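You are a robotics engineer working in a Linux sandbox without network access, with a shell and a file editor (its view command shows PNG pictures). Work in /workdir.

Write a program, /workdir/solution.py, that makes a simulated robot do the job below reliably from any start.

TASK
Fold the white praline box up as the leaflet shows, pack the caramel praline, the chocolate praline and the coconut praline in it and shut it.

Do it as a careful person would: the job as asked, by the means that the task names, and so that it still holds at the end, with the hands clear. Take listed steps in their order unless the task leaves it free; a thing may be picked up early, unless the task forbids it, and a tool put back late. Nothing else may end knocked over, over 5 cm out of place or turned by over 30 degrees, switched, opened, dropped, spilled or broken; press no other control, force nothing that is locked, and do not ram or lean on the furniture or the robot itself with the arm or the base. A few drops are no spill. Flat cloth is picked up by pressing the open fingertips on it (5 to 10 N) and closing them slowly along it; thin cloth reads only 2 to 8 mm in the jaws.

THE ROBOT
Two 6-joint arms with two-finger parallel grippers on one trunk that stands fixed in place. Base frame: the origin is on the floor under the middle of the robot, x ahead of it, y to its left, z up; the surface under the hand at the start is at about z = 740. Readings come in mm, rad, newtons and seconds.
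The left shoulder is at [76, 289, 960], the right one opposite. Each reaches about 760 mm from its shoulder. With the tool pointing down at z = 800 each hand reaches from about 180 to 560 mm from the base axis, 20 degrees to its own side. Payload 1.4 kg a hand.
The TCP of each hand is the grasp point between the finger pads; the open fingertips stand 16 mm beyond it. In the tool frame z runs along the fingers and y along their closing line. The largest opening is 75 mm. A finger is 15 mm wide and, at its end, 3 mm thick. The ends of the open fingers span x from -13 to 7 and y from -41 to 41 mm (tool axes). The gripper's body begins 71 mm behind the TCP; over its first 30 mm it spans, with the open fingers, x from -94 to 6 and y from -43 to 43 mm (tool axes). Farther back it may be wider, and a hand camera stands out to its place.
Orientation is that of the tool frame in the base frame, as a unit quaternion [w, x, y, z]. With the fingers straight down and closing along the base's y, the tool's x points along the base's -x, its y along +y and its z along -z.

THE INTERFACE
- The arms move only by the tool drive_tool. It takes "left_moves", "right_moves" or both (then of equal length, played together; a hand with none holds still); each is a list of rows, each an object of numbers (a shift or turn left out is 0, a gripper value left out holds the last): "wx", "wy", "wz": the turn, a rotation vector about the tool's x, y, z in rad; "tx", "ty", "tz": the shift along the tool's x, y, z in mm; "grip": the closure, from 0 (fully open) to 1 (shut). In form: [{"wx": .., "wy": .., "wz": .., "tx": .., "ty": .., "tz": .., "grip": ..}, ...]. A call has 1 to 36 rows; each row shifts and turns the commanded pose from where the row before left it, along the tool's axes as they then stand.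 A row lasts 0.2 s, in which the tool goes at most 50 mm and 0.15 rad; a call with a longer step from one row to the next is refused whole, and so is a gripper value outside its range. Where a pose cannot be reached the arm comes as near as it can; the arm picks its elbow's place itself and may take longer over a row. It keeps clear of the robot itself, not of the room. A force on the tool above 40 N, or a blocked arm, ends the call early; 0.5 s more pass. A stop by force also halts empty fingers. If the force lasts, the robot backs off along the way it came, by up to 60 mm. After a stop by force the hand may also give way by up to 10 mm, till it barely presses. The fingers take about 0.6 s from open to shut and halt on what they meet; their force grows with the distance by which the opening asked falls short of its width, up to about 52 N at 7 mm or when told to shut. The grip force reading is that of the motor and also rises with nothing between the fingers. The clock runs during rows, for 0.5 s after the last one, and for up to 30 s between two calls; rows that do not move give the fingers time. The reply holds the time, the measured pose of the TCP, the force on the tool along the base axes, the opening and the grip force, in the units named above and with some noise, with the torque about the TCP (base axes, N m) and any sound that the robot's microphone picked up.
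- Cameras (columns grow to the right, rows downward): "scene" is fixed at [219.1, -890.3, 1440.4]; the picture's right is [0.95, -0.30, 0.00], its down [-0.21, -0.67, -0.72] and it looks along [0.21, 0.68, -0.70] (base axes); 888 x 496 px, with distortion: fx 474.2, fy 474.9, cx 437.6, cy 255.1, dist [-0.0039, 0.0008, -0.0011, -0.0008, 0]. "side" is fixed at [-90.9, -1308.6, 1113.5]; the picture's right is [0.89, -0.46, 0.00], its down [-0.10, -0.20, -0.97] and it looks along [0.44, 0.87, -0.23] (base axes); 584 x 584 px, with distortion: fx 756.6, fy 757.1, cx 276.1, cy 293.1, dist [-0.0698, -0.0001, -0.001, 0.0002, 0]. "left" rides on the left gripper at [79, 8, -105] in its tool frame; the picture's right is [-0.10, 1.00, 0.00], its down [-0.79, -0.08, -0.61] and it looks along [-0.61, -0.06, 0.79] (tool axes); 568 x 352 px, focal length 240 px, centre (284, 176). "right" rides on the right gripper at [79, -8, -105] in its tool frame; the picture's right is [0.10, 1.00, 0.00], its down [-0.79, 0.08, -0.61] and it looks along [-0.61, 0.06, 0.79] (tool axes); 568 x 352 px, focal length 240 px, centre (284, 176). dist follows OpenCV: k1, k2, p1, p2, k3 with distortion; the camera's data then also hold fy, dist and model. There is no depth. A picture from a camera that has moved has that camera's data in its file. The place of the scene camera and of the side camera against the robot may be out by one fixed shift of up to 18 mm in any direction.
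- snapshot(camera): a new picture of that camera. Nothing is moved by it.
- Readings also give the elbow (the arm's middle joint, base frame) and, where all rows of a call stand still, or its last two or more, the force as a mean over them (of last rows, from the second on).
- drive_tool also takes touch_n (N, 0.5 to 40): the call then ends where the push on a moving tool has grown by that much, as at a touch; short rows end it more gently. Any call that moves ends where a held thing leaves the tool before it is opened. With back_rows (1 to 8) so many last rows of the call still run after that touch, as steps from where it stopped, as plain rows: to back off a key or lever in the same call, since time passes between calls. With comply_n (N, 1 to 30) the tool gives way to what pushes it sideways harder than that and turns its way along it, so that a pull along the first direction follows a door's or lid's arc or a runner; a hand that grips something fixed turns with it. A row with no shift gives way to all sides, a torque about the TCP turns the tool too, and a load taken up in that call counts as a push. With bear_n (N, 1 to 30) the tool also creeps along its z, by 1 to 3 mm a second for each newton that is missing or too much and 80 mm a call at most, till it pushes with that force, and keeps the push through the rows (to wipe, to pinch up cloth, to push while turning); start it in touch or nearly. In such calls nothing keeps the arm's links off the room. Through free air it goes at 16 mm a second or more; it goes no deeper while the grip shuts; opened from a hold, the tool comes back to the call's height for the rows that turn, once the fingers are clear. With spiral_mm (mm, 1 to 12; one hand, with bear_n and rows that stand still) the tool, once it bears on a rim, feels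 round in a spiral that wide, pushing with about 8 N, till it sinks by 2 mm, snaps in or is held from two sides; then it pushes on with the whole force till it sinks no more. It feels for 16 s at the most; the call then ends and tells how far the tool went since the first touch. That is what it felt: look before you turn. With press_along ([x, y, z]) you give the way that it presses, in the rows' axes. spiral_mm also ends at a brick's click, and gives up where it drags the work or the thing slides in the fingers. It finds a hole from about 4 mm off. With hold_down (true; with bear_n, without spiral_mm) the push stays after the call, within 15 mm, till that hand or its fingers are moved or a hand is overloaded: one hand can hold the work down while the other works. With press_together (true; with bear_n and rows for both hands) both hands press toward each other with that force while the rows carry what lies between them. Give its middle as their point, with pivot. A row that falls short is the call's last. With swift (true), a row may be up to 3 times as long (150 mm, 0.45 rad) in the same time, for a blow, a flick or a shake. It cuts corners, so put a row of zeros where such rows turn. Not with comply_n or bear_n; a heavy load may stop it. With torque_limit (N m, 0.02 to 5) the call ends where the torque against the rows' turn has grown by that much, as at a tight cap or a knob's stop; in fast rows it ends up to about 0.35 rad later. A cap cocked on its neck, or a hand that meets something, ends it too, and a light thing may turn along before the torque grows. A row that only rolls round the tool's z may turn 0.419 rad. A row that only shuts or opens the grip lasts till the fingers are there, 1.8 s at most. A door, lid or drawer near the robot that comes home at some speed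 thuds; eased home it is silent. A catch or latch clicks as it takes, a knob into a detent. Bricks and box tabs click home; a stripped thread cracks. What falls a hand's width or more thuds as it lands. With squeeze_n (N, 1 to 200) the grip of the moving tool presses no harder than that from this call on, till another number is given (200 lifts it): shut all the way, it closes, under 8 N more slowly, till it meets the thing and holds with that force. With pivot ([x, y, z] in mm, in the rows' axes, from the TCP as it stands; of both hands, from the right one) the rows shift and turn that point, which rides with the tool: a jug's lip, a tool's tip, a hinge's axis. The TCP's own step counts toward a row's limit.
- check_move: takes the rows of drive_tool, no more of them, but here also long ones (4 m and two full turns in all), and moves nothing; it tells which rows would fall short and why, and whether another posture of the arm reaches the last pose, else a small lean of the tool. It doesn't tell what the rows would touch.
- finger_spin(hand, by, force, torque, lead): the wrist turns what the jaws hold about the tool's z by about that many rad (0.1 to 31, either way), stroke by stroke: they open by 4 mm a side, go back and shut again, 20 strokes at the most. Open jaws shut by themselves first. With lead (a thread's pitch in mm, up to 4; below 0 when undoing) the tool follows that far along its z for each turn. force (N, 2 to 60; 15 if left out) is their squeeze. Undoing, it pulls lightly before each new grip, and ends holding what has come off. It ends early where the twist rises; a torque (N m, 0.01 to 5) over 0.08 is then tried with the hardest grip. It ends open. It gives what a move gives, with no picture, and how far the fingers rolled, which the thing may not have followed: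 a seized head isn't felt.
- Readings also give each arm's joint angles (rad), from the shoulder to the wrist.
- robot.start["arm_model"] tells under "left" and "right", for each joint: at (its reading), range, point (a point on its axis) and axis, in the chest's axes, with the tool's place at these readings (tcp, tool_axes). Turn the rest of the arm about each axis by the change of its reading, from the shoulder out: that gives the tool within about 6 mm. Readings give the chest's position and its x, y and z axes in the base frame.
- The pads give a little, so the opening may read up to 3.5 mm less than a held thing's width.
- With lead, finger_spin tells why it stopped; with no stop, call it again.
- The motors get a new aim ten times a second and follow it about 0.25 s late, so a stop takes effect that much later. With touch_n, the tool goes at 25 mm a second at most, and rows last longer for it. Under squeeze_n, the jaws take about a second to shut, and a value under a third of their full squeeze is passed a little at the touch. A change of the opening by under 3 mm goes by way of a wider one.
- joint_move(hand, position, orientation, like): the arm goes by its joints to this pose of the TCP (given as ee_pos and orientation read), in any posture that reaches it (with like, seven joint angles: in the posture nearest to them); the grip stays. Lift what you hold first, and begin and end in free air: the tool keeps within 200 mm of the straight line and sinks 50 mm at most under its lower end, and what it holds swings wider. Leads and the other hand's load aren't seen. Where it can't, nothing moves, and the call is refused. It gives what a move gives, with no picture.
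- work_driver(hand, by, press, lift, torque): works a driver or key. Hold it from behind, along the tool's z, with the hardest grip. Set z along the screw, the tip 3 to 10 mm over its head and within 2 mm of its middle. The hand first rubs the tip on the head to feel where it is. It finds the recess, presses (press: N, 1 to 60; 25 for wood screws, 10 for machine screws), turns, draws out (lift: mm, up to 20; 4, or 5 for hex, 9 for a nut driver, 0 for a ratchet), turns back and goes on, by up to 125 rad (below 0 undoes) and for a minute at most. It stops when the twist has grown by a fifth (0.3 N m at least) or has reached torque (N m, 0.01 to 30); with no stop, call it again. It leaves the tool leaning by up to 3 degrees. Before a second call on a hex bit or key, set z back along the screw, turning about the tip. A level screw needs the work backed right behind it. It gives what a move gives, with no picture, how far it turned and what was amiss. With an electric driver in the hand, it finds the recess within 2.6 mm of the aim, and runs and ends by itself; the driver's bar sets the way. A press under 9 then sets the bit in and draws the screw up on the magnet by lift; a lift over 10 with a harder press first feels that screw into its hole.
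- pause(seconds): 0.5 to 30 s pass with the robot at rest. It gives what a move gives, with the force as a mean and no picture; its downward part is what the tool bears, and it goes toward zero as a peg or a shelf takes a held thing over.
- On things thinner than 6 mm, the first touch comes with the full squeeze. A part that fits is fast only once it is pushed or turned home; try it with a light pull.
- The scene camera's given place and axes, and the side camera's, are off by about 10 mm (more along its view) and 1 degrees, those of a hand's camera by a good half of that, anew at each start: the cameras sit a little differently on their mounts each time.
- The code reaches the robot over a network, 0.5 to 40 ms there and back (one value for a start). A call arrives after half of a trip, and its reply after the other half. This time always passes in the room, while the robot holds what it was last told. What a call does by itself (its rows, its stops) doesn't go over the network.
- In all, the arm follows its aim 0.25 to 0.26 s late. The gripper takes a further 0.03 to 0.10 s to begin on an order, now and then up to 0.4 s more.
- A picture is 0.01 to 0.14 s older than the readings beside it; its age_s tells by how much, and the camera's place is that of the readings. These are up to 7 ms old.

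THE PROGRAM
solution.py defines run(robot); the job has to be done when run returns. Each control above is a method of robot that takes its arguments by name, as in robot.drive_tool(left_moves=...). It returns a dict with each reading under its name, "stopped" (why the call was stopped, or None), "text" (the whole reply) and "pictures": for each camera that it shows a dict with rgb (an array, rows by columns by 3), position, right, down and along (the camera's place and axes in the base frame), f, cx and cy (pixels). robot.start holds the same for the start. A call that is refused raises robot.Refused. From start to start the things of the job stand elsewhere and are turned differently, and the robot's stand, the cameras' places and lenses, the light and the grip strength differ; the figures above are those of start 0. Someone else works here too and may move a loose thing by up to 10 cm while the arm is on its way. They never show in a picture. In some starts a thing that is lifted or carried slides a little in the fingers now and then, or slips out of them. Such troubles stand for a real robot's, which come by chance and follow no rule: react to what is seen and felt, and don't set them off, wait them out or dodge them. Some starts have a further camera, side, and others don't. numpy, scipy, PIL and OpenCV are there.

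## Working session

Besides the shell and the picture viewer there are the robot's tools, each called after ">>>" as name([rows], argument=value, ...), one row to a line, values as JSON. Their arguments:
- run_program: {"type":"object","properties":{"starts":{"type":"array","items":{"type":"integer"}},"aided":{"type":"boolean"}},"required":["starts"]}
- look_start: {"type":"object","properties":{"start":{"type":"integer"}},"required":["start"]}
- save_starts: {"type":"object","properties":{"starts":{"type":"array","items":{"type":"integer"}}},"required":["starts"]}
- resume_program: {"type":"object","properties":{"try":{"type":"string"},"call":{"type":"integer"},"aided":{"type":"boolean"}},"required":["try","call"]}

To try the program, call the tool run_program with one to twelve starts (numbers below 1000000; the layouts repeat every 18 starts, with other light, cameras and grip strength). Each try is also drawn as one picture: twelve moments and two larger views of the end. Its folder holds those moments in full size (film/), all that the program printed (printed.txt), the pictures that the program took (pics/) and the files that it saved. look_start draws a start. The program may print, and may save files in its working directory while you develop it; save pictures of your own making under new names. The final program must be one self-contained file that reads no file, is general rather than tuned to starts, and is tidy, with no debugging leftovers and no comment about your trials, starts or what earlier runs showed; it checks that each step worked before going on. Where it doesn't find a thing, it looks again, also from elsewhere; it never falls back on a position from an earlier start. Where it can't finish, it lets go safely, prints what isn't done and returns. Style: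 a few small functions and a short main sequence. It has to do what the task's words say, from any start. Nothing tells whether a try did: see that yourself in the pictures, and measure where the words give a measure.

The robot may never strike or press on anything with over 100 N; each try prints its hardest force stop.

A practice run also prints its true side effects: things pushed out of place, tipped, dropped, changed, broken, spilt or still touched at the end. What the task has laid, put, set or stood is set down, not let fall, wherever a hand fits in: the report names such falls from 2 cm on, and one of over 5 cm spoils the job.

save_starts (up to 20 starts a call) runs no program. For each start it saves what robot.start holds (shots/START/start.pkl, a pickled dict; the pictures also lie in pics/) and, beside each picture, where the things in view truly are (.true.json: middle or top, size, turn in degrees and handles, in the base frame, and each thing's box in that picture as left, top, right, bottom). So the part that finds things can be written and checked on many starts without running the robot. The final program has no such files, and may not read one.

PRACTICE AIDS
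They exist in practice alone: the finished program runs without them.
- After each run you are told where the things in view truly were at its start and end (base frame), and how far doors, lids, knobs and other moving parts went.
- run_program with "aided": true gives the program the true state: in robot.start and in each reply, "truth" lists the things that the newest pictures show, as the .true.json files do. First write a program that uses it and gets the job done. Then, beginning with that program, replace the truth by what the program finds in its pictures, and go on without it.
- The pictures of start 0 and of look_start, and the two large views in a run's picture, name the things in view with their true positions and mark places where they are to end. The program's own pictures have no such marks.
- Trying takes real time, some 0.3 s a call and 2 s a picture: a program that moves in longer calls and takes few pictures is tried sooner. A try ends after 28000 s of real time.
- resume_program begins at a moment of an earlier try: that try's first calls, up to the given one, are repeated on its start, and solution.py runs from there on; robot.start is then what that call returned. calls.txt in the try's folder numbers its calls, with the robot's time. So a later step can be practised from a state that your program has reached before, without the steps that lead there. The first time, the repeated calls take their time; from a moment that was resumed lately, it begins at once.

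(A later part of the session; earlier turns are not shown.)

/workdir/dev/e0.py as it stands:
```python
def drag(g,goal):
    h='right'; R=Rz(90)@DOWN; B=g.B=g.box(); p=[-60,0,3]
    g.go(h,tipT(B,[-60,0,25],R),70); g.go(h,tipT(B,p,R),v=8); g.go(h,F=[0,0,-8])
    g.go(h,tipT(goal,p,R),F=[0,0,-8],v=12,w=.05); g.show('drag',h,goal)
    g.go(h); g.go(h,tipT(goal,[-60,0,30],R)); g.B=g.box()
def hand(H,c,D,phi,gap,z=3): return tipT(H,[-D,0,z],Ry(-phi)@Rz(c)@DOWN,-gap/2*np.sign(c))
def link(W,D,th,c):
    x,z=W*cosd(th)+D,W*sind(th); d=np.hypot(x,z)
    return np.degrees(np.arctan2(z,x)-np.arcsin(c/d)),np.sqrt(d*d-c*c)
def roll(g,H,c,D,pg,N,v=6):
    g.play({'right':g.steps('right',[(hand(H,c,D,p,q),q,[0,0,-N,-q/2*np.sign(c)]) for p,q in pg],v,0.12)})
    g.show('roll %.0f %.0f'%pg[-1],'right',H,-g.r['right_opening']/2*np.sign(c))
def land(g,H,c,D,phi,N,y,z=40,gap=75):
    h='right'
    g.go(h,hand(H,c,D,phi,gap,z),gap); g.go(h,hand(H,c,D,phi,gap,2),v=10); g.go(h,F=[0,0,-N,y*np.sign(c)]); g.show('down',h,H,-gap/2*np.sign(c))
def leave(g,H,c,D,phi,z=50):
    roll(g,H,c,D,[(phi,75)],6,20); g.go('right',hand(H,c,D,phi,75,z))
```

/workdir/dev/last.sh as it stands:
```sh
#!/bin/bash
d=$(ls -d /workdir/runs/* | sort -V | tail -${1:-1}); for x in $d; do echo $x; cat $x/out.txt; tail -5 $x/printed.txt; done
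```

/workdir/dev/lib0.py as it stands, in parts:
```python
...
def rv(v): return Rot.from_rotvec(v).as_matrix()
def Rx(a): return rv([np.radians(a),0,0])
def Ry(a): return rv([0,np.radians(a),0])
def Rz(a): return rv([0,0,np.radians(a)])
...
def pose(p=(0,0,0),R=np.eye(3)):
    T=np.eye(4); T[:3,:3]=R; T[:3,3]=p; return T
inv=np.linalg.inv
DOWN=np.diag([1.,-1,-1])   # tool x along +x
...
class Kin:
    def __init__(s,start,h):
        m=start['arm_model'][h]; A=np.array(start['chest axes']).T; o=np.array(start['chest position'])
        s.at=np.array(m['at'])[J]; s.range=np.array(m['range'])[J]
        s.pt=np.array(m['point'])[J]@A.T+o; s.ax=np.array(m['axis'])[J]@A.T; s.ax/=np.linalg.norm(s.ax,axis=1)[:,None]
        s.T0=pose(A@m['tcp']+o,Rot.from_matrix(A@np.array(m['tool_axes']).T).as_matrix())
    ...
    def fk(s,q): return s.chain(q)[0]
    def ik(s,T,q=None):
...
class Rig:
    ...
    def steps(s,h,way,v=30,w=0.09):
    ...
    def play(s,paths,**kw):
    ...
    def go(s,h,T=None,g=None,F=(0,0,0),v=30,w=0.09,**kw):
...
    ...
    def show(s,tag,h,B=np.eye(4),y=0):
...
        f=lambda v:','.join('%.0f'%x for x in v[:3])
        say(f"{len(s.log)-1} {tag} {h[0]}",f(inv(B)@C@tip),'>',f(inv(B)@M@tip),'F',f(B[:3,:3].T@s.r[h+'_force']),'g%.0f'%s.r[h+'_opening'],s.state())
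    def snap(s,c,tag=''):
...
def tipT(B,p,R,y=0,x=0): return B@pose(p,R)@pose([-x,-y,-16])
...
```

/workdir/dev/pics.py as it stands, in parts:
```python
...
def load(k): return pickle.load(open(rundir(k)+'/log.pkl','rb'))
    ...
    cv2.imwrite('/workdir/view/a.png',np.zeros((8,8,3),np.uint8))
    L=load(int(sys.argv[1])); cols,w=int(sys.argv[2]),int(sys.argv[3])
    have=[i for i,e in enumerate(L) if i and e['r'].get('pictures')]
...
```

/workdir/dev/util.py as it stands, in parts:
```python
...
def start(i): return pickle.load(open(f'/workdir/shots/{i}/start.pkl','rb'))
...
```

>>> run_program(starts=[13], aided=true)

```text
start 13: the program crashed; ended at 30 s after 19 calls; force stops 0; side effects: none; picture: runs/011_start13/film.png
truly, at the start (base frame, mm): white praline box middle [404.0, -51.0, 741.0], turned 179.0 degrees; caramel praline middle [478.0, 294.0, 758.0], turned -86.0 degrees; white praline box inside top [404.0, -53.0, 743.0], turned 179.0 degrees; chocolate praline middle [398.0, 289.0, 758.0], turned -46.0 degrees; coconut praline middle [318.0, 283.0, 758.0], turned -6.0 degrees; white praline box right side middle [283.0, -50.0, 741.0], turned to 0.0 degrees (shut 90.0, open 0.0); praline board middle [398.0, 289.0, 745.0], turned 94.0 degrees; white praline box right front ear middle [284.0, 78.0, 741.0], turned to -0.0 degrees (shut 90.0, open 0.0); white praline box right back ear middle [281.0, -176.0, 741.0], turned to 0.0 degrees (shut 90.0, open 0.0); white praline box inner wall middle [406.0, 132.0, 741.0], turned to 0.0 degrees (shut 90.0, open 0.0); white praline box front wall middle [405.0, 76.0, 741.0], turned to -0.0 degrees (shut 90.0, open 0.0); white praline box wall top middle [406.0, 104.0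, 741.0], turned to -0.0 degrees (shut 90.0, open 0.0); white praline box back wall middle [403.0, -178.0, 741.0], turned to -0.0 degrees (shut 90.0, open 0.0); white praline box left side middle [526.0, -52.0, 741.0], turned to 0.0 degrees (shut 90.0, open 0.0); white praline box right lid wing middle [290.0, -301.0, 741.0], turned to 0.0 degrees (shut 90.0, open 0.0); white praline box left front ear middle [527.0, 75.0, 741.0], turned to -0.0 degrees (shut 90.0, open 0.0)
truly, at the end (base frame, mm): white praline box middle [395.0, -132.0, 741.0], turned 180.0 degrees; caramel praline middle [478.0, 294.0, 758.0], turned -86.0 degrees; white praline box inside top [395.0, -134.0, 743.0], turned 180.0 degrees; chocolate praline middle [398.0, 289.0, 758.0], turned -46.0 degrees; coconut praline middle [318.0, 283.0, 758.0], turned -6.0 degrees; white praline box left side middle [516.0, -133.0, 745.0], turned to 7.6 degrees (shut 90.0, open 0.0); white praline box left back ear middle [515.0, -259.0, 745.0], turned to 0.1 degrees (shut 90.0, open 0.0); white praline box left front ear middle [517.0, -5.0, 745.0], turned to 0.0 degrees (shut 90.0, open 0.0); white praline box back wall middle [394.0, -259.0, 742.0], turned to 0.0 degrees (shut 90.0, open 0.0); white praline box front wall middle [395.0, -5.0, 742.0], turned to 0.3 degrees (shut 90.0, open 0.0); white praline box wall top middle [396.0, 23.0, 742.0], turned to -0.0 degrees (shut 90.0, open 0.0); white praline box inner wall middle [396.0, 51.0, 742.0], turned to 0.0 degrees (shut 90.0, open 0.0); white praline box right side middle [273.0, -131.0, 742.0], turned to 0.2 degrees (shut 90.0, open 0.0); praline board middle [398.0, 289.0, 745.0], turned 94.0 degrees; white praline box right back ear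 middle [273.0, -258.0, 742.0], turned to 0.2 degrees (shut 90.0, open 0.0); white praline box right front ear middle [274.0, -4.0, 742.0], turned to 0.1 degrees (shut 90.0, open 0.0)
truly, parts that move: white praline box right side turns from 90 (shut) to 0 (open) degrees: 0 at the start, 0 to 0.2 on the way, 0.2 at the end; white praline box right front ear turns from 90 (shut) to 0 (open) degrees: -0 at the start, -0 to 0.1 on the way, 0.1 at the end; white praline box right back ear turns from 90 (shut) to 0 (open) degrees: 0 at the start, 0 to 0.2 on the way, 0.2 at the end; white praline box inner wall turns from 90 (shut) to 0 (open) degrees: 0 at the start, 0 to 0 on the way, 0 at the end; white praline box front wall turns from 90 (shut) to 0 (open) degrees: -0 at the start, -0 to 0.3 on the way, 0.3 at the end; white praline box wall top turns from 90 (shut) to 0 (open) degrees: -0 at the start, -0 to -0 on the way, -0 at the end; white praline box back wall turns from 90 (shut) to 0 (open) degrees: -0 at the start, -0 to 0.1 on the way, 0 at the end; white praline box left side turns from 90 (shut) to 0 (open) degrees: 0 at the start, 0 to 23.6 on the way, 7.6 at the end
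Traceback (most recent call last):
  File "solution.py", line 113, in run
    try: main(g)
         ~~~~^^^
  File "solution.py", line 142, in main
    g.snap(h); g.gap[h]=g.r['right_opening']+5; g.go(h,None,75,F=[0,0,-10,-gap/2*np.sign(c)],v=100,squeeze_n=200)
                                                ~~~~^^^^^^^^^^^^^^^^^^^^^^^^^^^^^^^^^^^^^^^^^^^^^^^^^^^^^^^^^^^^^
  File "solution.py", line 100, in go
    s.play({h:s.steps(h,[(s.aim[h] if T is None else T,g,s.force(F))],v,w)},**kw)
    ~~~~~~^^^^^^^^^^^^^^^^^^^^^^^^^^^^^^^^^^^^^^^^^^^^^^^^^^^^^^^^^^^^^^^^^^^^^^^
  File "solution.py", line 93, in play
    s.r=s.robot.drive_tool(**mv,**kw); s.note(s.r)
        ~~~~~~~~~~~~~~~~~~^^^^^^^^^^^
Refused: row 1 steps farther than a row can; nothing moved
```

```bash
cd /workdir; dev/last.sh; G=0.8 dev/pics.py -1 3 450 0-999:100,50,460,260
```

```text
/workdir/runs/011_start13
4 drag r -60,0,3 > -48,-9,4 F 6,-5,6 g70 | 399,-128,741 y179 t0 
9 down r -17,-0,2 > -21,0,-1 F -6,-3,25 g74 | 398,-131,741 y179 t0 
11 shut r -15,0,2 > -16,1,-0 F 2,1,22 g66 | 399,-131,741 y179 t0 
13 sq r -17,0,2 > -18,1,-0 F 5,2,22 g66 | 399,-131,741 y179 t0 
14 roll r -17,-0,3 > -19,-1,-1 F 7,4,22 g66 | 399,-131,741 y179 t0 LS11
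15 roll r -17,-0,3 > -14,-2,-2 F -1,-1,21 g54 | 398,-131,741 y179 t0 LS24
16 roll r -17,-0,3 > -21,-0,-10 F 2,-1,18 g31 | 396,-131,741 y179 t0 LS8
   ! stopped in row 3 (right hand): the arm was blocked (hand on something outside); the commanded pose is now the measured one ['stops so far: 1', 'stopped in row 3 (right hand): the arm was blocked (hand on something outside); the commanded pose is now the measured one']
17 roll r -24,-1,-15 > -24,-1,-15 F 1,-0,0 g0 | 395,-132,741 y180 t0 LS8
           ~~~~~~~~~~~~^^
Refused: row 1 steps farther than a row can; nothing moved
```

```bash
cd /workdir/dev; cp e.py e_side.py; cat > e.py <<'E'
def main(g):
    B=g.B; rng=np.random.default_rng(1)
    def jgo(h,q,gap):
        K=g.kin[h]; q0=K.ik(g.aim[h],g.q(h))[0]; T0=g.aim[h]; T1=K.fk(q); way=[]
        for s in np.linspace(0,1,7)[1:]:
            T=K.fk(q0+(q-q0)*s); way.append((T,gap,[0,0,0,0]))
        g.play({h:g.steps(h,way,35,0.1)})
    for h in('right','left'):
        o='left' if h=='right' else 'right'
        jgo(o,np.array([-0.3,0.1,1.4,1.4,1.57,0]),75)
        K=g.kin[h]; n=0
        while n<(22 if h=='right' else 12):
            p=[rng.uniform(-300,150),rng.uniform(-110,110),rng.uniform(50,220)]
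            R=Rx(rng.uniform(-35,35))@Ry(rng.uniform(-35,35))@Rz(rng.uniform(0,360))@DOWN
            T=tipT(B,p,R); q,m=K.ik(T)
            if m<0.15 or (T@[80,0,-105,1])[0]<200 or (T@[-43,0,-200,1])[0]<230: continue
            c=inv(B)@T@[79,0,-105,1]; d=(inv(B)@T)[:3,:3]@[-.5,0,.87]; hit=c[:3]-d*c[2]/d[2]
            if d[2]>-.6 or not(-330<hit[0]<150 and abs(hit[1])<120): continue
            if min(K.fk(g.q(h)+(q-g.q(h))*s)[2,3] for s in(.3,.5,.7))<800: continue
            jgo(h,q,75 if n%4==3 else 0); g.snap(h); n+=1
        if h=='right':
            for p,R in (([-385,-125],Rz(190)@DOWN),([-50,-162],Rx(-30)@Rz(150)@DOWN),([-165,-150],Ry(-30)@Rz(90)@DOWN)):
                q,m=K.ik(tipT(B,[*p,90],R))
                if m<0.05: continue
                jgo(h,q,0); g.go(h,tipT(B,[*p,15],R)); g.snap(h)
                for N in (3,12,24):
                    g.go(h,tipT(B,[*p,0],R),F=[0,0,-N],v=6); g.show('p',h,B); g.snap(h)
                g.go(h); g.go(h,tipT(B,[*p,100],R))
E
cat lib0.py e0.py e.py > ../solution.py
```

```text
(no output)
```

>>> run_program(starts=[13,16], aided=true)

```text
start 13: the program ran to its end; ended at 186 s after 93 calls; force stops 0; side effects: none; picture: runs/012_start13/film.png
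truly, at the start (base frame, mm): white praline box middle [404.0, -51.0, 741.0], turned 179.0 degrees; caramel praline middle [478.0, 294.0, 758.0], turned -86.0 degrees; white praline box inside top [404.0, -53.0, 743.0], turned 179.0 degrees; chocolate praline middle [398.0, 289.0, 758.0], turned -46.0 degrees; coconut praline middle [318.0, 283.0, 758.0], turned -6.0 degrees; white praline box right side middle [283.0, -50.0, 741.0], turned to 0.0 degrees (shut 90.0, open 0.0); praline board middle [398.0, 289.0, 745.0], turned 94.0 degrees; white praline box right front ear middle [284.0, 78.0, 741.0], turned to -0.0 degrees (shut 90.0, open 0.0); white praline box right back ear middle [281.0, -176.0, 741.0], turned to 0.0 degrees (shut 90.0, open 0.0); white praline box inner wall middle [406.0, 132.0, 741.0], turned to 0.0 degrees (shut 90.0, open 0.0); white praline box front wall middle [405.0, 76.0, 741.0], turned to -0.0 degrees (shut 90.0, open 0.0); white praline box wall top middle [406.0, 104.0, 741.0], turned to -0.0 degrees (shut 90.0, open 0.0); white praline box back wall middle [403.0, -178.0, 741.0], turned to -0.0 degrees (shut 90.0, open 0.0); white praline box left side middle [526.0, -52.0, 741.0], turned to 0.0 degrees (shut 90.0, open 0.0); white praline box right lid wing middle [290.0, -301.0, 741.0], turned to 0.0 degrees (shut 90.0, open 0.0); white praline box left front ear middle [527.0, 75.0, 741.0], turned to -0.0 degrees (shut 90.0, open 0.0)
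truly, at the end (base frame, mm): white praline box middle [404.0, -51.0, 741.0], turned 179.0 degrees; caramel praline middle [478.0, 294.0, 758.0], turned -86.0 degrees; white praline box inside top [404.0, -53.0, 743.0], turned 179.0 degrees; chocolate praline middle [398.0, 289.0, 758.0], turned -46.0 degrees; coconut praline middle [318.0, 283.0, 758.0], turned -6.0 degrees; white praline box front wall middle [405.0, 76.0, 741.0], turned to -0.0 degrees (shut 90.0, open 0.0); white praline box right side middle [283.0, -50.0, 741.0], turned to 0.0 degrees (shut 90.0, open 0.0); white praline box left side middle [526.0, -52.0, 741.0], turned to 0.0 degrees (shut 90.0, open 0.0); white praline box wall top middle [406.0, 104.0, 741.0], turned to -0.0 degrees (shut 90.0, open 0.0); white praline box back wall middle [403.0, -178.0, 741.0], turned to -0.0 degrees (shut 90.0, open 0.0); white praline box right front ear middle [284.0, 78.0, 741.0], turned to -0.0 degrees (shut 90.0, open 0.0); white praline box inner wall middle [406.0, 132.0, 741.0], turned to 0.0 degrees (shut 90.0, open 0.0); white praline box left front ear middle [527.0, 75.0, 741.0], turned to -0.0 degrees (shut 90.0, open 0.0); white praline box right back ear middle [281.0, -176.0, 741.0], turned to 0.0 degrees (shut 90.0, open 0.0); white praline box left back ear middle [524.0, -178.0, 741.0], turned to 0.0 degrees (shut 90.0, open 0.0); white praline box lid middle [402.0, -299.0, 741.0], turned to 0.0 degrees (shut 90.0, open 0.0)
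truly, parts that move: white praline box right side turns from 90 (shut) to 0 (open) degrees: 0 at the start, 0 to 0 on the way, 0 at the end; white praline box right front ear turns from 90 (shut) to 0 (open) degrees: -0 at the start, -0 to -0 on the way, -0 at the end; white praline box right back ear turns from 90 (shut) to 0 (open) degrees: 0 at the start, 0 to 0 on the way, 0 at the end; white praline box inner wall turns from 90 (shut) to 0 (open) degrees: 0 at the start, 0 to 0 on the way, 0 at the end; white praline box front wall turns from 90 (shut) to 0 (open) degrees: -0 at the start, -0 to -0 on the way, -0 at the end; white praline box wall top turns from 90 (shut) to 0 (open) degrees: -0 at the start, -0 to -0 on the way, -0 at the end; white praline box back wall turns from 90 (shut) to 0 (open) degrees: -0 at the start, -0 to -0 on the way, -0 at the end; white praline box left side turns from 90 (shut) to 0 (open) degrees: 0 at the start, 0 to 0 on the way, 0 at the end

start 16: the program ran to its end; ended at 180 s after 104 calls; force stops 0; side effects: none; picture: runs/012_start16/film.png
truly, at the start (base frame, mm): white praline box middle [393.0, -98.0, 741.0], turned 150.0 degrees; caramel praline middle [308.0, 348.0, 758.0], turned -9.0 degrees; white praline box inside top [392.0, -100.0, 743.0], turned 150.0 degrees; chocolate praline middle [296.0, 269.0, 758.0], turned 31.0 degrees; coconut praline middle [283.0, 190.0, 758.0], turned 71.0 degrees; praline board middle [296.0, 269.0, 745.0], turned 171.0 degrees; white praline box right side middle [288.0, -37.0, 741.0], turned to 0.0 degrees (shut 90.0, open 0.0); white praline box right front ear middle [353.0, 73.0, 741.0], turned to -0.0 degrees (shut 90.0, open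 0.0); white praline box right back ear middle [224.0, -146.0, 741.0], turned to 0.0 degrees (shut 90.0, open 0.0); white praline box back wall middle [329.0, -208.0, 741.0], turned to -0.0 degrees (shut 90.0, open 0.0); white praline box inner wall middle [486.0, 59.0, 741.0], turned to 0.0 degrees (shut 90.0, open 0.0); white praline box wall top middle [472.0, 35.0, 741.0], turned to -0.0 degrees (shut 90.0, open 0.0); white praline box front wall middle [457.0, 11.0, 741.0], turned to -0.0 degrees (shut 90.0, open 0.0); white praline box right lid wing middle [169.0, -259.0, 741.0], turned to 0.0 degrees (shut 90.0, open 0.0); white praline box lid middle [267.0, -312.0, 741.0], turned to -0.0 degrees (shut 90.0, open 0.0); white praline box left side middle [498.0, -160.0, 741.0], turned to 0.0 degrees (shut 90.0, open 0.0)
truly, at the end (base frame, mm): white praline box middle [392.0, -98.0, 742.0], turned 150.0 degrees; caramel praline middle [308.0, 348.0, 758.0], turned -9.0 degrees; white praline box inside top [391.0, -99.0, 743.0], turned 150.0 degrees; chocolate praline middle [296.0, 269.0, 758.0], turned 31.0 degrees; coconut praline middle [283.0, 190.0, 758.0], turned 71.0 degrees; white praline box front wall middle [456.0, 11.0, 742.0], turned to 0.0 degrees (shut 90.0, open 0.0); white praline box wall top middle [471.0, 36.0, 742.0], turned to -0.0 degrees (shut 90.0, open 0.0); white praline box right front ear middle [352.0, 73.0, 742.0], turned to 0.0 degrees (shut 90.0, open 0.0); white praline box inner wall middle [485.0, 60.0, 742.0], turned to -0.0 degrees (shut 90.0, open 0.0); white praline box right side middle [287.0, -36.0, 742.0], turned to 0.0 degrees (shut 90.0, open 0.0); white praline box left front ear middle [561.0, -50.0, 742.0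], turned to 0.0 degrees (shut 90.0, open 0.0); white praline box left side middle [497.0, -160.0, 742.0], turned to -0.1 degrees (shut 90.0, open 0.0); white praline box back wall middle [328.0, -207.0, 742.0], turned to -0.0 degrees (shut 90.0, open 0.0); white praline box right back ear middle [223.0, -145.0, 742.0], turned to 0.0 degrees (shut 90.0, open 0.0); white praline box left back ear middle [433.0, -268.0, 742.0], turned to 0.1 degrees (shut 90.0, open 0.0); praline board middle [296.0, 269.0, 745.0], turned 171.0 degrees
truly, parts that move: white praline box right side turns from 90 (shut) to 0 (open) degrees: 0 at the start, 0 to 0 on the way, 0 at the end; white praline box right front ear turns from 90 (shut) to 0 (open) degrees: -0 at the start, -0 to -0 on the way, 0 at the end; white praline box right back ear turns from 90 (shut) to 0 (open) degrees: 0 at the start, 0 to 0 on the way, 0 at the end; white praline box back wall turns from 90 (shut) to 0 (open) degrees: -0 at the start, -0 to -0 on the way, -0 at the end; white praline box inner wall turns from 90 (shut) to 0 (open) degrees: 0 at the start, 0 to 0 on the way, -0 at the end; white praline box wall top turns from 90 (shut) to 0 (open) degrees: -0 at the start, -0 to -0 on the way, -0 at the end; white praline box front wall turns from 90 (shut) to 0 (open) degrees: -0 at the start, -0 to -0 on the way, 0 at the end; white praline box right lid wing turns from 90 (shut) to 0 (open) degrees: 0 at the start, 0 to 0 on the way, 0 at the end
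```

```bash
cd /workdir; dev/last.sh 2;  G=1 dev/pics.py -1 5 300 0-30
```

```text
/workdir/runs/012_start13
49 p r -385,-125,0 > -383,-117,-2 F 0,-1,8 g0 | 404,-51,741 y179 t0 
51 p r -385,-125,0 > -382,-116,-3 F 0,2,15 g0 | 404,-51,741 y179 t0 
53 p r -385,-125,0 > -383,-113,-6 F 1,3,26 g0 | 404,-51,741 y179 t0 
60 p r -50,-162,0 > -55,-156,1 F -3,6,8 g0 | 404,-51,741 y179 t0 
62 p r -50,-162,0 > -54,-154,-2 F -1,0,16 g0 | 404,-51,741 y179 t0 
64 p r -50,-162,0 > -59,-148,-10 F -0,2,27 g0 | 404,-51,741 y179 t0 
/workdir/runs/012_start16
50 p r -385,-125,0 > -384,-116,-5 F 1,-1,3 g0 | 393,-98,741 y150 t0 
52 p r -385,-125,0 > -383,-116,-5 F 2,2,13 g0 | 393,-98,741 y150 t0 
54 p r -385,-125,0 > -382,-115,-6 F 2,5,24 g0 | 393,-98,741 y150 t0 
61 p r -50,-162,0 > -58,-155,-3 F -2,1,6 g0 | 392,-98,742 y150 t0 
63 p r -50,-162,0 > -59,-155,-4 F -1,2,14 g0 | 392,-98,742 y150 t0 
65 p r -50,-162,0 > -62,-152,-6 F 0,1,26 g0 | 392,-98,742 y150 t0 
72 p r -165,-150,0 > -169,-140,-4 F -0,-2,5 g0 | 392,-98,742 y150 t0 
74 p r -165,-150,0 > -169,-140,-5 F -0,-1,12 g0 | 392,-98,742 y150 t0 
76 p r -165,-150,0 > -168,-138,-5 F -1,-0,23 g0 | 392,-98,742 y150 t0 
```

View /workdir/view/a.png

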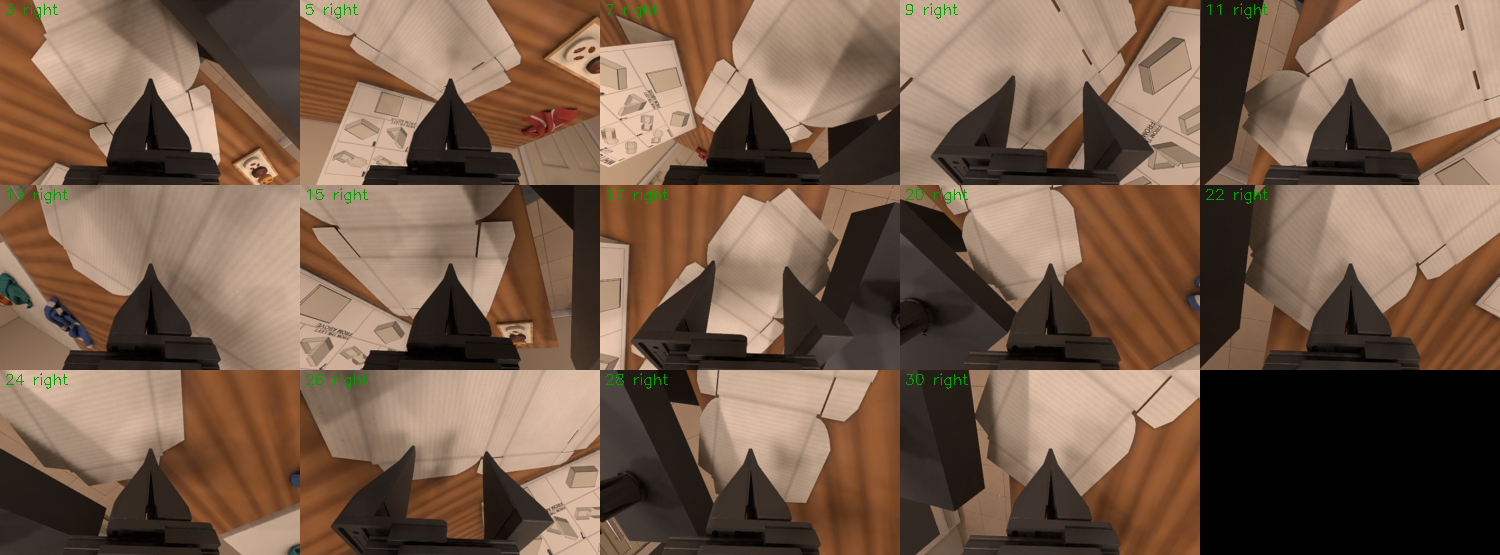

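```bash
cd /workdir/dev; sed -i 's|^def load(k).*|def load(k): return pickle.load(open((rundir(k) if isinstance(k,int) else glob.glob("/workdir/runs/*"+k)[0])+"/log.pkl","rb"))|; s|L=load(int(sys.argv\[1\]))|L=load(sys.argv[1] if "_" in sys.argv[1] else int(sys.argv[1]))|' pics.py
cat > vis0.py <<'E'
from lib0 import *
from scipy.optimize import least_squares
from scipy.ndimage import map_coordinates, gaussian_filter1d
HALF=np.array([(207,0),(207,35),(209.5,37),(209.5,68),(207,70),(207,90),(155,93.5),(155,98.5),(160.4,98.5),(160.4,134),(141,144.4),(100,144.4),(100,146.2),(-96.7,146.2),(-96.7,144.4),(-133.4,144.4),(-153.3,134.4),(-153.3,98.5),(-155,92),(-160.5,103.5),(-171,115),(-184.5,125),(-200.6,133.8),(-319.3,133.8),(-334.8,92),(-342.5,92),(-342.5,87),(-383.4,75.7),(-383.4,0)])
def outline(HALF=HALF,step=4):
    P=[];T=[];I=[]
    for s in(1,-1):
        for i,(a,b) in enumerate(zip(HALF[:-1],HALF[1:])):
            d=np.linalg.norm(b-a)
            if d<9: continue
            for t in np.linspace(3/d,1-3/d,int(d/step)): P.append([*((a+(b-a)*t)*[1,s]),3]); T.append([*((b-a)/d*[s,1]),0]); I.append((i,t))
    P=np.array(P);T=np.array(T); return P,T,np.cross(T,[0,0,1]),np.array(I)
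def campose(p): return pose(p['position'],Rot.from_matrix(np.array([p['right'],p['down'],p['along']]).T).as_matrix())
def project(c,C,P):
    d=(P-C[:3,3])@C[:3,:3]; z=np.maximum(d[...,2],1); x=d[...,0]/z; y=d[...,1]/z
    if 'dist' in c:
        k1,k2,p1,p2,k3=c['dist']; r=np.minimum(x*x+y*y,3); s=1+k1*r+k2*r*r+k3*r**3
        x,y=x*s+2*p1*x*y+p2*(r+2*x*x), y*s+p1*(r+2*y*y)+2*p2*x*y
    return np.stack([c['f']*x+c['cx']-.5,c.get('fy',c['f'])*y+c['cy']-.5],-1)
def sample(im,uv):
    uv=np.clip(uv,-9,9999).astype(np.float32); return cv2.remap(im,uv[...,0],uv[...,1],cv2.INTER_LINEAR,borderValue=0)
def edges(c,C,P,T,N,reach):
    im=c['rgb'].astype(np.float32)
    uv=project(c,C,P); t=project(c,C,P+T)-uv; n=t[:,::-1]*[1,-1]; n/=np.linalg.norm(n,axis=1)[:,None]+1e-9
    n*=np.sign(((project(c,C,P+N)-uv)*n).sum(1))[:,None]
    s=np.arange(-reach-3,reach+3.1,.5); v=sample(im,uv[:,None]+s[None,:,None]*n[:,None])
    ratio=v[...,2]/(v[...,0]+1); card=(ratio>.55)&(v[...,0]>85); wood=(ratio<.52)&(v[...,0]>40)
    gr=-np.gradient(v[...,2],axis=1)
    ok=np.roll(card,4,1)&np.roll(wood,-4,1); ok[:,:6]=ok[:,-6:]=False
    sc=ok*gr/(1+(s/reach)**2); k=sc.argmax(1); good=sc.max(1)>2
    idx=np.clip(k[:,None]+np.arange(-3,4),0,len(s)-1); w=np.maximum(np.take_along_axis(gr,idx,1),0)**2+1e-9
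    off=(w*s[idx]).sum(1)/w.sum(1)
    return good,uv+off[:,None]*n,n
def dT(x): return pose(x[:3],rv(np.array(x[3:6])/300))
def fitcam(c,C0,O):
    P,T,N=O[:3]; x=np.zeros(6)
    for reach in (30,15,8,4,3):
        g,uv,n=edges(c,C0@dT(x),P,T,N,reach)
        f=lambda x:np.r_[((project(c,C0@dT(x),P[g])-uv[g])*n[g]).sum(1),x/40*reach/4]
        r=least_squares(f,x,loss='cauchy',f_scale=reach/5); x=r.x
    return C0@dT(x),(g,uv,n),r.fun[:-6],np.sqrt(np.diag(np.linalg.inv(r.jac.T@r.jac)))
E
cat > cal1.py <<'E'
from vis0 import *; from pics import load,mont
O=outline(); D={}
for run in('012_start13','012_start16'):
    L=load(run); T={t['name'].replace('white praline box ',''):t for t in L[0]['r']['truth']}
    ax=np.array(T['front wall']['pivot'])-T['back wall']['pivot']+np.array(T['inner wall']['centre'])-T['back wall']['centre']
    B=pose([*T['white praline box']['centre'][:2],740],Rz(np.degrees(np.arctan2(ax[1],ax[0]))))@pose([-1.5,0,0]); out=[]
    for i,e in enumerate(L[1:],1):
        for h,c in e['r'].get('pictures',{}).items():
            C0=inv(B)@campose(c); C,ed,res,sd=fitcam(c,C0,O)
            out.append(dict(i=i,h=h,c=c,C=B@C,C0=B@C0,ed=ed,r=e['last'],cmd=e['cmd'][h],res=res,sd=sd))
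    D[run]=(B,L[0]['r'],out)
    print(run,[(o['i'],len(o['res']),round(float(np.median(abs(o['res']))),2)) for o in out][::3],'dist' in out[0]['c'],out[0]['c']['f'])
pickle.dump(D,open('cal.pkl','wb'))
E
python3 cal1.py; python3 -c "
from util import *
for i in range(18):
    p=start(i)['pictures']; print(i,[(p[h]['f'],p[h]['cx'],'dist' in p[h]) for h in('left','right')],end=' ')
" | cut -c1-400
```

```text
012_start13 [(3, 124, 0.1), (9, 231, 0.11), (15, 275, 0.09), (21, 151, 0.07), (27, 171, 0.08), (33, 257, 0.09), (39, 175, 0.1), (45, 125, 0.09), (52, 126, 0.1), (61, 56, 0.1), (70, 193, 0.08), (77, 214, 0.1), (83, 146, 0.09), (89, 313, 0.14)] False 239.8
012_start16 [(3, 196, 0.1), (9, 86, 0.05), (15, 200, 0.08), (22, 97, 0.12), (28, 110, 0.11), (34, 224, 0.1), (40, 92, 0.15), (46, 163, 0.18), (53, 41, 0.04), (62, 68, 0.09), (71, 146, 0.09), (77, 142, 0.09), (86, 129, 0.12), (92, 140, 0.12), (98, 177, 0.09), (104, 112, 0.19)] False 239.8
0 [(239.8, 284.0, False), (239.8, 284.0, False)] 1 [(239.8, 284.0, False), (239.8, 284.0, False)] 2 [(239.8, 284.0, False), (239.8, 284.0, False)] 3 [(239.8, 284.0, False), (239.8, 284.0, False)] 4 [(239.8, 284.0, False), (239.8, 284.0, False)] 5 [(239.8, 284.0, False), (239.8, 284.0, False)] 6 [(239.8, 284.0, False), (239.8, 284.0, False)] 7 [(239.8, 284.0, False), (239.8, 284.0, False)] 8 [(239.
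```

```bash
cd /workdir; ls; ls dev; cat dev/lib0.py; cat dev/e0.py
```

```text
dev
pics
runs
shots
solution.py
start0
view
cal.pkl
cal1.py
e.py
e0.py
e_side.py
last.sh
lib0.py
mont.py
pics.py
reach.py
util.py
vis0.py
import numpy as np, pickle, cv2
from scipy.spatial.transform import Rotation as Rot
np.set_printoptions(precision=1,suppress=True,linewidth=200)
def rv(v): return Rot.from_rotvec(v).as_matrix()
def Rx(a): return rv([np.radians(a),0,0])
def Ry(a): return rv([0,np.radians(a),0])
def Rz(a): return rv([0,0,np.radians(a)])
def logR(R): return Rot.from_matrix(R).as_rotvec()
def pose(p=(0,0,0),R=np.eye(3)):
    T=np.eye(4); T[:3,:3]=R; T[:3,3]=p; return T
inv=np.linalg.inv
DOWN=np.diag([1.,-1,-1])   # tool x along +x
J=[0,1,3,4,5,6]
LAG=np.array([4,14,12,11,17,10])/1000
KP=np.array([78,78,78,13,13,13.])
_out=[]
def say(*a): _out.append(' '.join(map(str,a)))
class Kin:
    def __init__(s,start,h):
        m=start['arm_model'][h]; A=np.array(start['chest axes']).T; o=np.array(start['chest position'])
        s.at=np.array(m['at'])[J]; s.range=np.array(m['range'])[J]
        s.pt=np.array(m['point'])[J]@A.T+o; s.ax=np.array(m['axis'])[J]@A.T; s.ax/=np.linalg.norm(s.ax,axis=1)[:,None]
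        s.T0=pose(A@m['tcp']+o,Rot.from_matrix(A@np.array(m['tool_axes']).T).as_matrix())
    def chain(s,q):
        T=np.eye(4); P=[];A=[]
        for i in range(6):
            P.append(T[:3,:3]@s.pt[i]+T[:3,3]); A.append(T[:3,:3]@s.ax[i])
            R=cv2.Rodrigues(s.ax[i]*(q[i]-s.at[i]))[0]; T=T@pose(s.pt[i]-R@s.pt[i],R)
        return T@s.T0,np.array(P),np.array(A)
    def fk(s,q): return s.chain(q)[0]
    def ik(s,T,q=None):
        q=np.array(s.at if q is None else q,float)
        for it in range(40):
            F,P,A=s.chain(q); e=np.r_[(T[:3,3]-F[:3,3])/300,logR(T[:3,:3]@F[:3,:3].T)]
            if abs(e).max()<1e-4: break
            Jm=np.hstack([np.cross(A,F[:3,3]-P)/300,A]).T
            d=np.linalg.solve(Jm.T@Jm+1e-4*np.eye(6),Jm.T@e); q+=d*min(1,0.4/abs(d).max())
            q[2]=np.clip(q[2],0.25,3.1)
        q[5]=(q[5]+np.pi)%(2*np.pi)-np.pi
        m=min((q-s.range[:,0]).min(),(s.range[:,1]-q).min())
        return q,(m if abs(e).max()<1e-3 else -1)
def read_pose(r,h):
    q=r[h+'_orientation']; return pose(r[h+'_ee_pos'],Rot.from_quat([*q[1:],q[0]]).as_matrix())
SHORT={'right side':'RS','left side':'LS','right front ear':'RF','left front ear':'LF','right back ear':'RB','left back ear':'LB','front wall':'FW','wall top':'WT','inner wall':'IW','back wall':'BW','lid':'LID','right lid wing':'RW','left lid wing':'LW'}
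class Rig:
    def __init__(s,robot):
        s.robot=robot; s.r=robot.start; s.log=[]
        s.kin={h:Kin(s.r,h) for h in('left','right')}
        s.cmd={h:read_pose(s.r,h) for h in s.kin}; s.gap={h:s.r[h+'_opening'] for h in s.kin}
        s.aim=dict(s.cmd); s.lead={h:np.zeros(6) for h in s.kin}; s.F={h:np.zeros(4) for h in s.kin}; s.truth={}; s.note(s.r); s.B=s.box()
    def note(s,r,**k):
        s.seen=[t['name'].replace('white praline box ','') for t in r.get('truth',[])]
        for t in r.get('truth',[]): s.truth[t['name'].replace('white praline box ','')]=t
        s.log.append(dict(r={a:b for a,b in r.items() if a!='text'},cmd=dict(s.cmd),aim=dict(s.aim),**k))
    def save(s): pickle.dump(s.log,open('log.pkl','wb'))
    def q(s,h): return np.array(s.r[h+'_joint angles'])[J]
    def box(s):
        b=s.truth['white praline box']; return pose([*b['centre'][:2],740],Rz(b['yaw']-90))@pose([-1.5,0,0])
    def state(s):
        b=s.truth.get('white praline box')
        if not b: return ''
        return '| %.0f,%.0f,%.0f y%.0f t%.0f '%(*b['centre'],b['yaw'],b['tilt'])+' '.join(f"{v}{s.truth[k]['now']:.0f}" for k,v in SHORT.items() if k in s.seen and abs(s.truth[k]['now'])>0.4)
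    def steps(s,h,way,v=30,w=0.09):
        out=[];T0,g0,F0=s.aim[h],s.gap[h],s.F[h]
        for T,g,F in way:
            g=g0 if g is None else g; F=np.array(F,float)
            a=logR(T0[:3,:3].T@T[:3,:3]); d=T[:3,3]-T0[:3,3]
            n=int(np.ceil(max(1e-9,np.linalg.norm(d)/v,np.linalg.norm(a)/w,abs(g-g0)/(2*v),np.linalg.norm((F-F0)[:3])/4)))
            out+=[(pose(T0[:3,3]+d*i/n,T0[:3,:3]@rv(a*i/n)),g0+(g-g0)*i/n,F0+(F-F0)*i/n) for i in range(1,n+1)]
            T0,g0,F0=T,g,F
        return out
    def play(s,paths,**kw):
        n=max(map(len,paths.values()))
        for h,p in paths.items():
            q0=s.kin[h].ik(s.aim[h],s.q(h))[0]; new=[]
            for T,g,F in p:
                q,m=s.kin[h].ik(T,q0)
                if m<0: say('UNREACHABLE',h,T[:3,3],np.degrees(q)); raise RuntimeError('reach')
                s.lead[h]=np.clip(s.lead[h]+5*(q-q0),-LAG,LAG); q0=q
                _,P,A=s.kin[h].chain(q); tip=T[:3,3]+16*T[:3,2]+F[3]*T[:3,1]
                new.append((s.kin[h].fk(q+s.lead[h]+np.cross(A,tip-P)@F[:3]/1000/KP),g))
            s.aim[h],s.F[h]=p[-1][0],p[-1][2]; paths[h]=new
        for i in range(0,n,36):
            mv={}
            for h,p in paths.items():
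                rows=[]
                for T,g in (p+[p[-1]]*(n-len(p)))[i:i+36]:
                    D=inv(s.cmd[h])@T
                    row=dict(zip(('tx','ty','tz','wx','wy','wz'),map(float,[*D[:3,3],*logR(D[:3,:3])])))
                    if abs(g-s.gap[h])>1e-6: row['grip']=float(np.clip(1-g/75,0,1))
                    rows.append(row); s.cmd[h],s.gap[h]=T,g
                mv[h+'_moves']=rows
            s.r=s.robot.drive_tool(**mv,**kw); s.note(s.r)
            ex=[l for l in s.r['text'].split('\n') if not l.startswith(('left_','right_','chest','clock','left joints','right joints'))]
            if ex or s.r['stopped']: say('   !',s.r['stopped'],ex)
            if s.r['stopped']:
                for h in paths: s.cmd[h]=s.aim[h]=read_pose(s.r,h)
                break
    def go(s,h,T=None,g=None,F=(0,0,0),v=30,w=0.09,**kw):
        s.play({h:s.steps(h,[(s.aim[h] if T is None else T,g,s.force(F))],v,w)},**kw)
    def path(s,h,Ts,v=8,F=(0,0,0),**kw): s.play({h:s.steps(h,[(T,None,s.force(F)) for T in Ts],v)},**kw)
    def force(s,F): return np.r_[s.B[:3,:3]@F[:3],F[3] if len(F)>3 else 0]
    def tip(s,h,y=0): return (inv(s.B)@read_pose(s.r,h)@[0,y,16,1])[:3]
    def show(s,tag,h,B=np.eye(4),y=0):
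        M=read_pose(s.r,h); C=s.aim[h]; tip=np.array([0,y,16,1.])
        f=lambda v:','.join('%.0f'%x for x in v[:3])
        say(f"{len(s.log)-1} {tag} {h[0]}",f(inv(B)@C@tip),'>',f(inv(B)@M@tip),'F',f(B[:3,:3].T@s.r[h+'_force']),'g%.0f'%s.r[h+'_opening'],s.state())
    def snap(s,c,tag=''):
        r=s.robot.snapshot(camera=c); s.note(r,last=s.r,tag=tag); return r['pictures'][c]
def tipT(B,p,R,y=0,x=0): return B@pose(p,R)@pose([-x,-y,-16])
def run(robot):
    g=Rig(robot)
    try: main(g)
    finally: g.save(); open('out.txt','w').write('\n'.join(_out)+'\n')
cosd=lambda a:np.cos(np.radians(a)); sind=lambda a:np.sin(np.radians(a))
def drag(g,goal):
    h='right'; R=Rz(90)@DOWN; B=g.B=g.box(); p=[-60,0,3]
    g.go(h,tipT(B,[-60,0,25],R),70); g.go(h,tipT(B,p,R),v=8); g.go(h,F=[0,0,-8])
    g.go(h,tipT(goal,p,R),F=[0,0,-8],v=12,w=.05); g.show('drag',h,goal)
    g.go(h); g.go(h,tipT(goal,[-60,0,30],R)); g.B=g.box()
def hand(H,c,D,phi,gap,z=3): return tipT(H,[-D,0,z],Ry(-phi)@Rz(c)@DOWN,-gap/2*np.sign(c))
def link(W,D,th,c):
    x,z=W*cosd(th)+D,W*sind(th); d=np.hypot(x,z)
    return np.degrees(np.arctan2(z,x)-np.arcsin(c/d)),np.sqrt(d*d-c*c)
def roll(g,H,c,D,pg,N,v=6):
    g.play({'right':g.steps('right',[(hand(H,c,D,p,q),q,[0,0,-N,-q/2*np.sign(c)]) for p,q in pg],v,0.12)})
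    g.show('roll %.0f %.0f'%pg[-1],'right',H,-g.r['right_opening']/2*np.sign(c))
def land(g,H,c,D,phi,N,y,z=40,gap=75):
    h='right'
    g.go(h,hand(H,c,D,phi,gap,z),gap); g.go(h,hand(H,c,D,phi,gap,2),v=10); g.go(h,F=[0,0,-N,y*np.sign(c)]); g.show('down',h,H,-gap/2*np.sign(c))
def leave(g,H,c,D,phi,z=50):
    roll(g,H,c,D,[(phi,75)],6,20); g.go('right',hand(H,c,D,phi,75,z))
```

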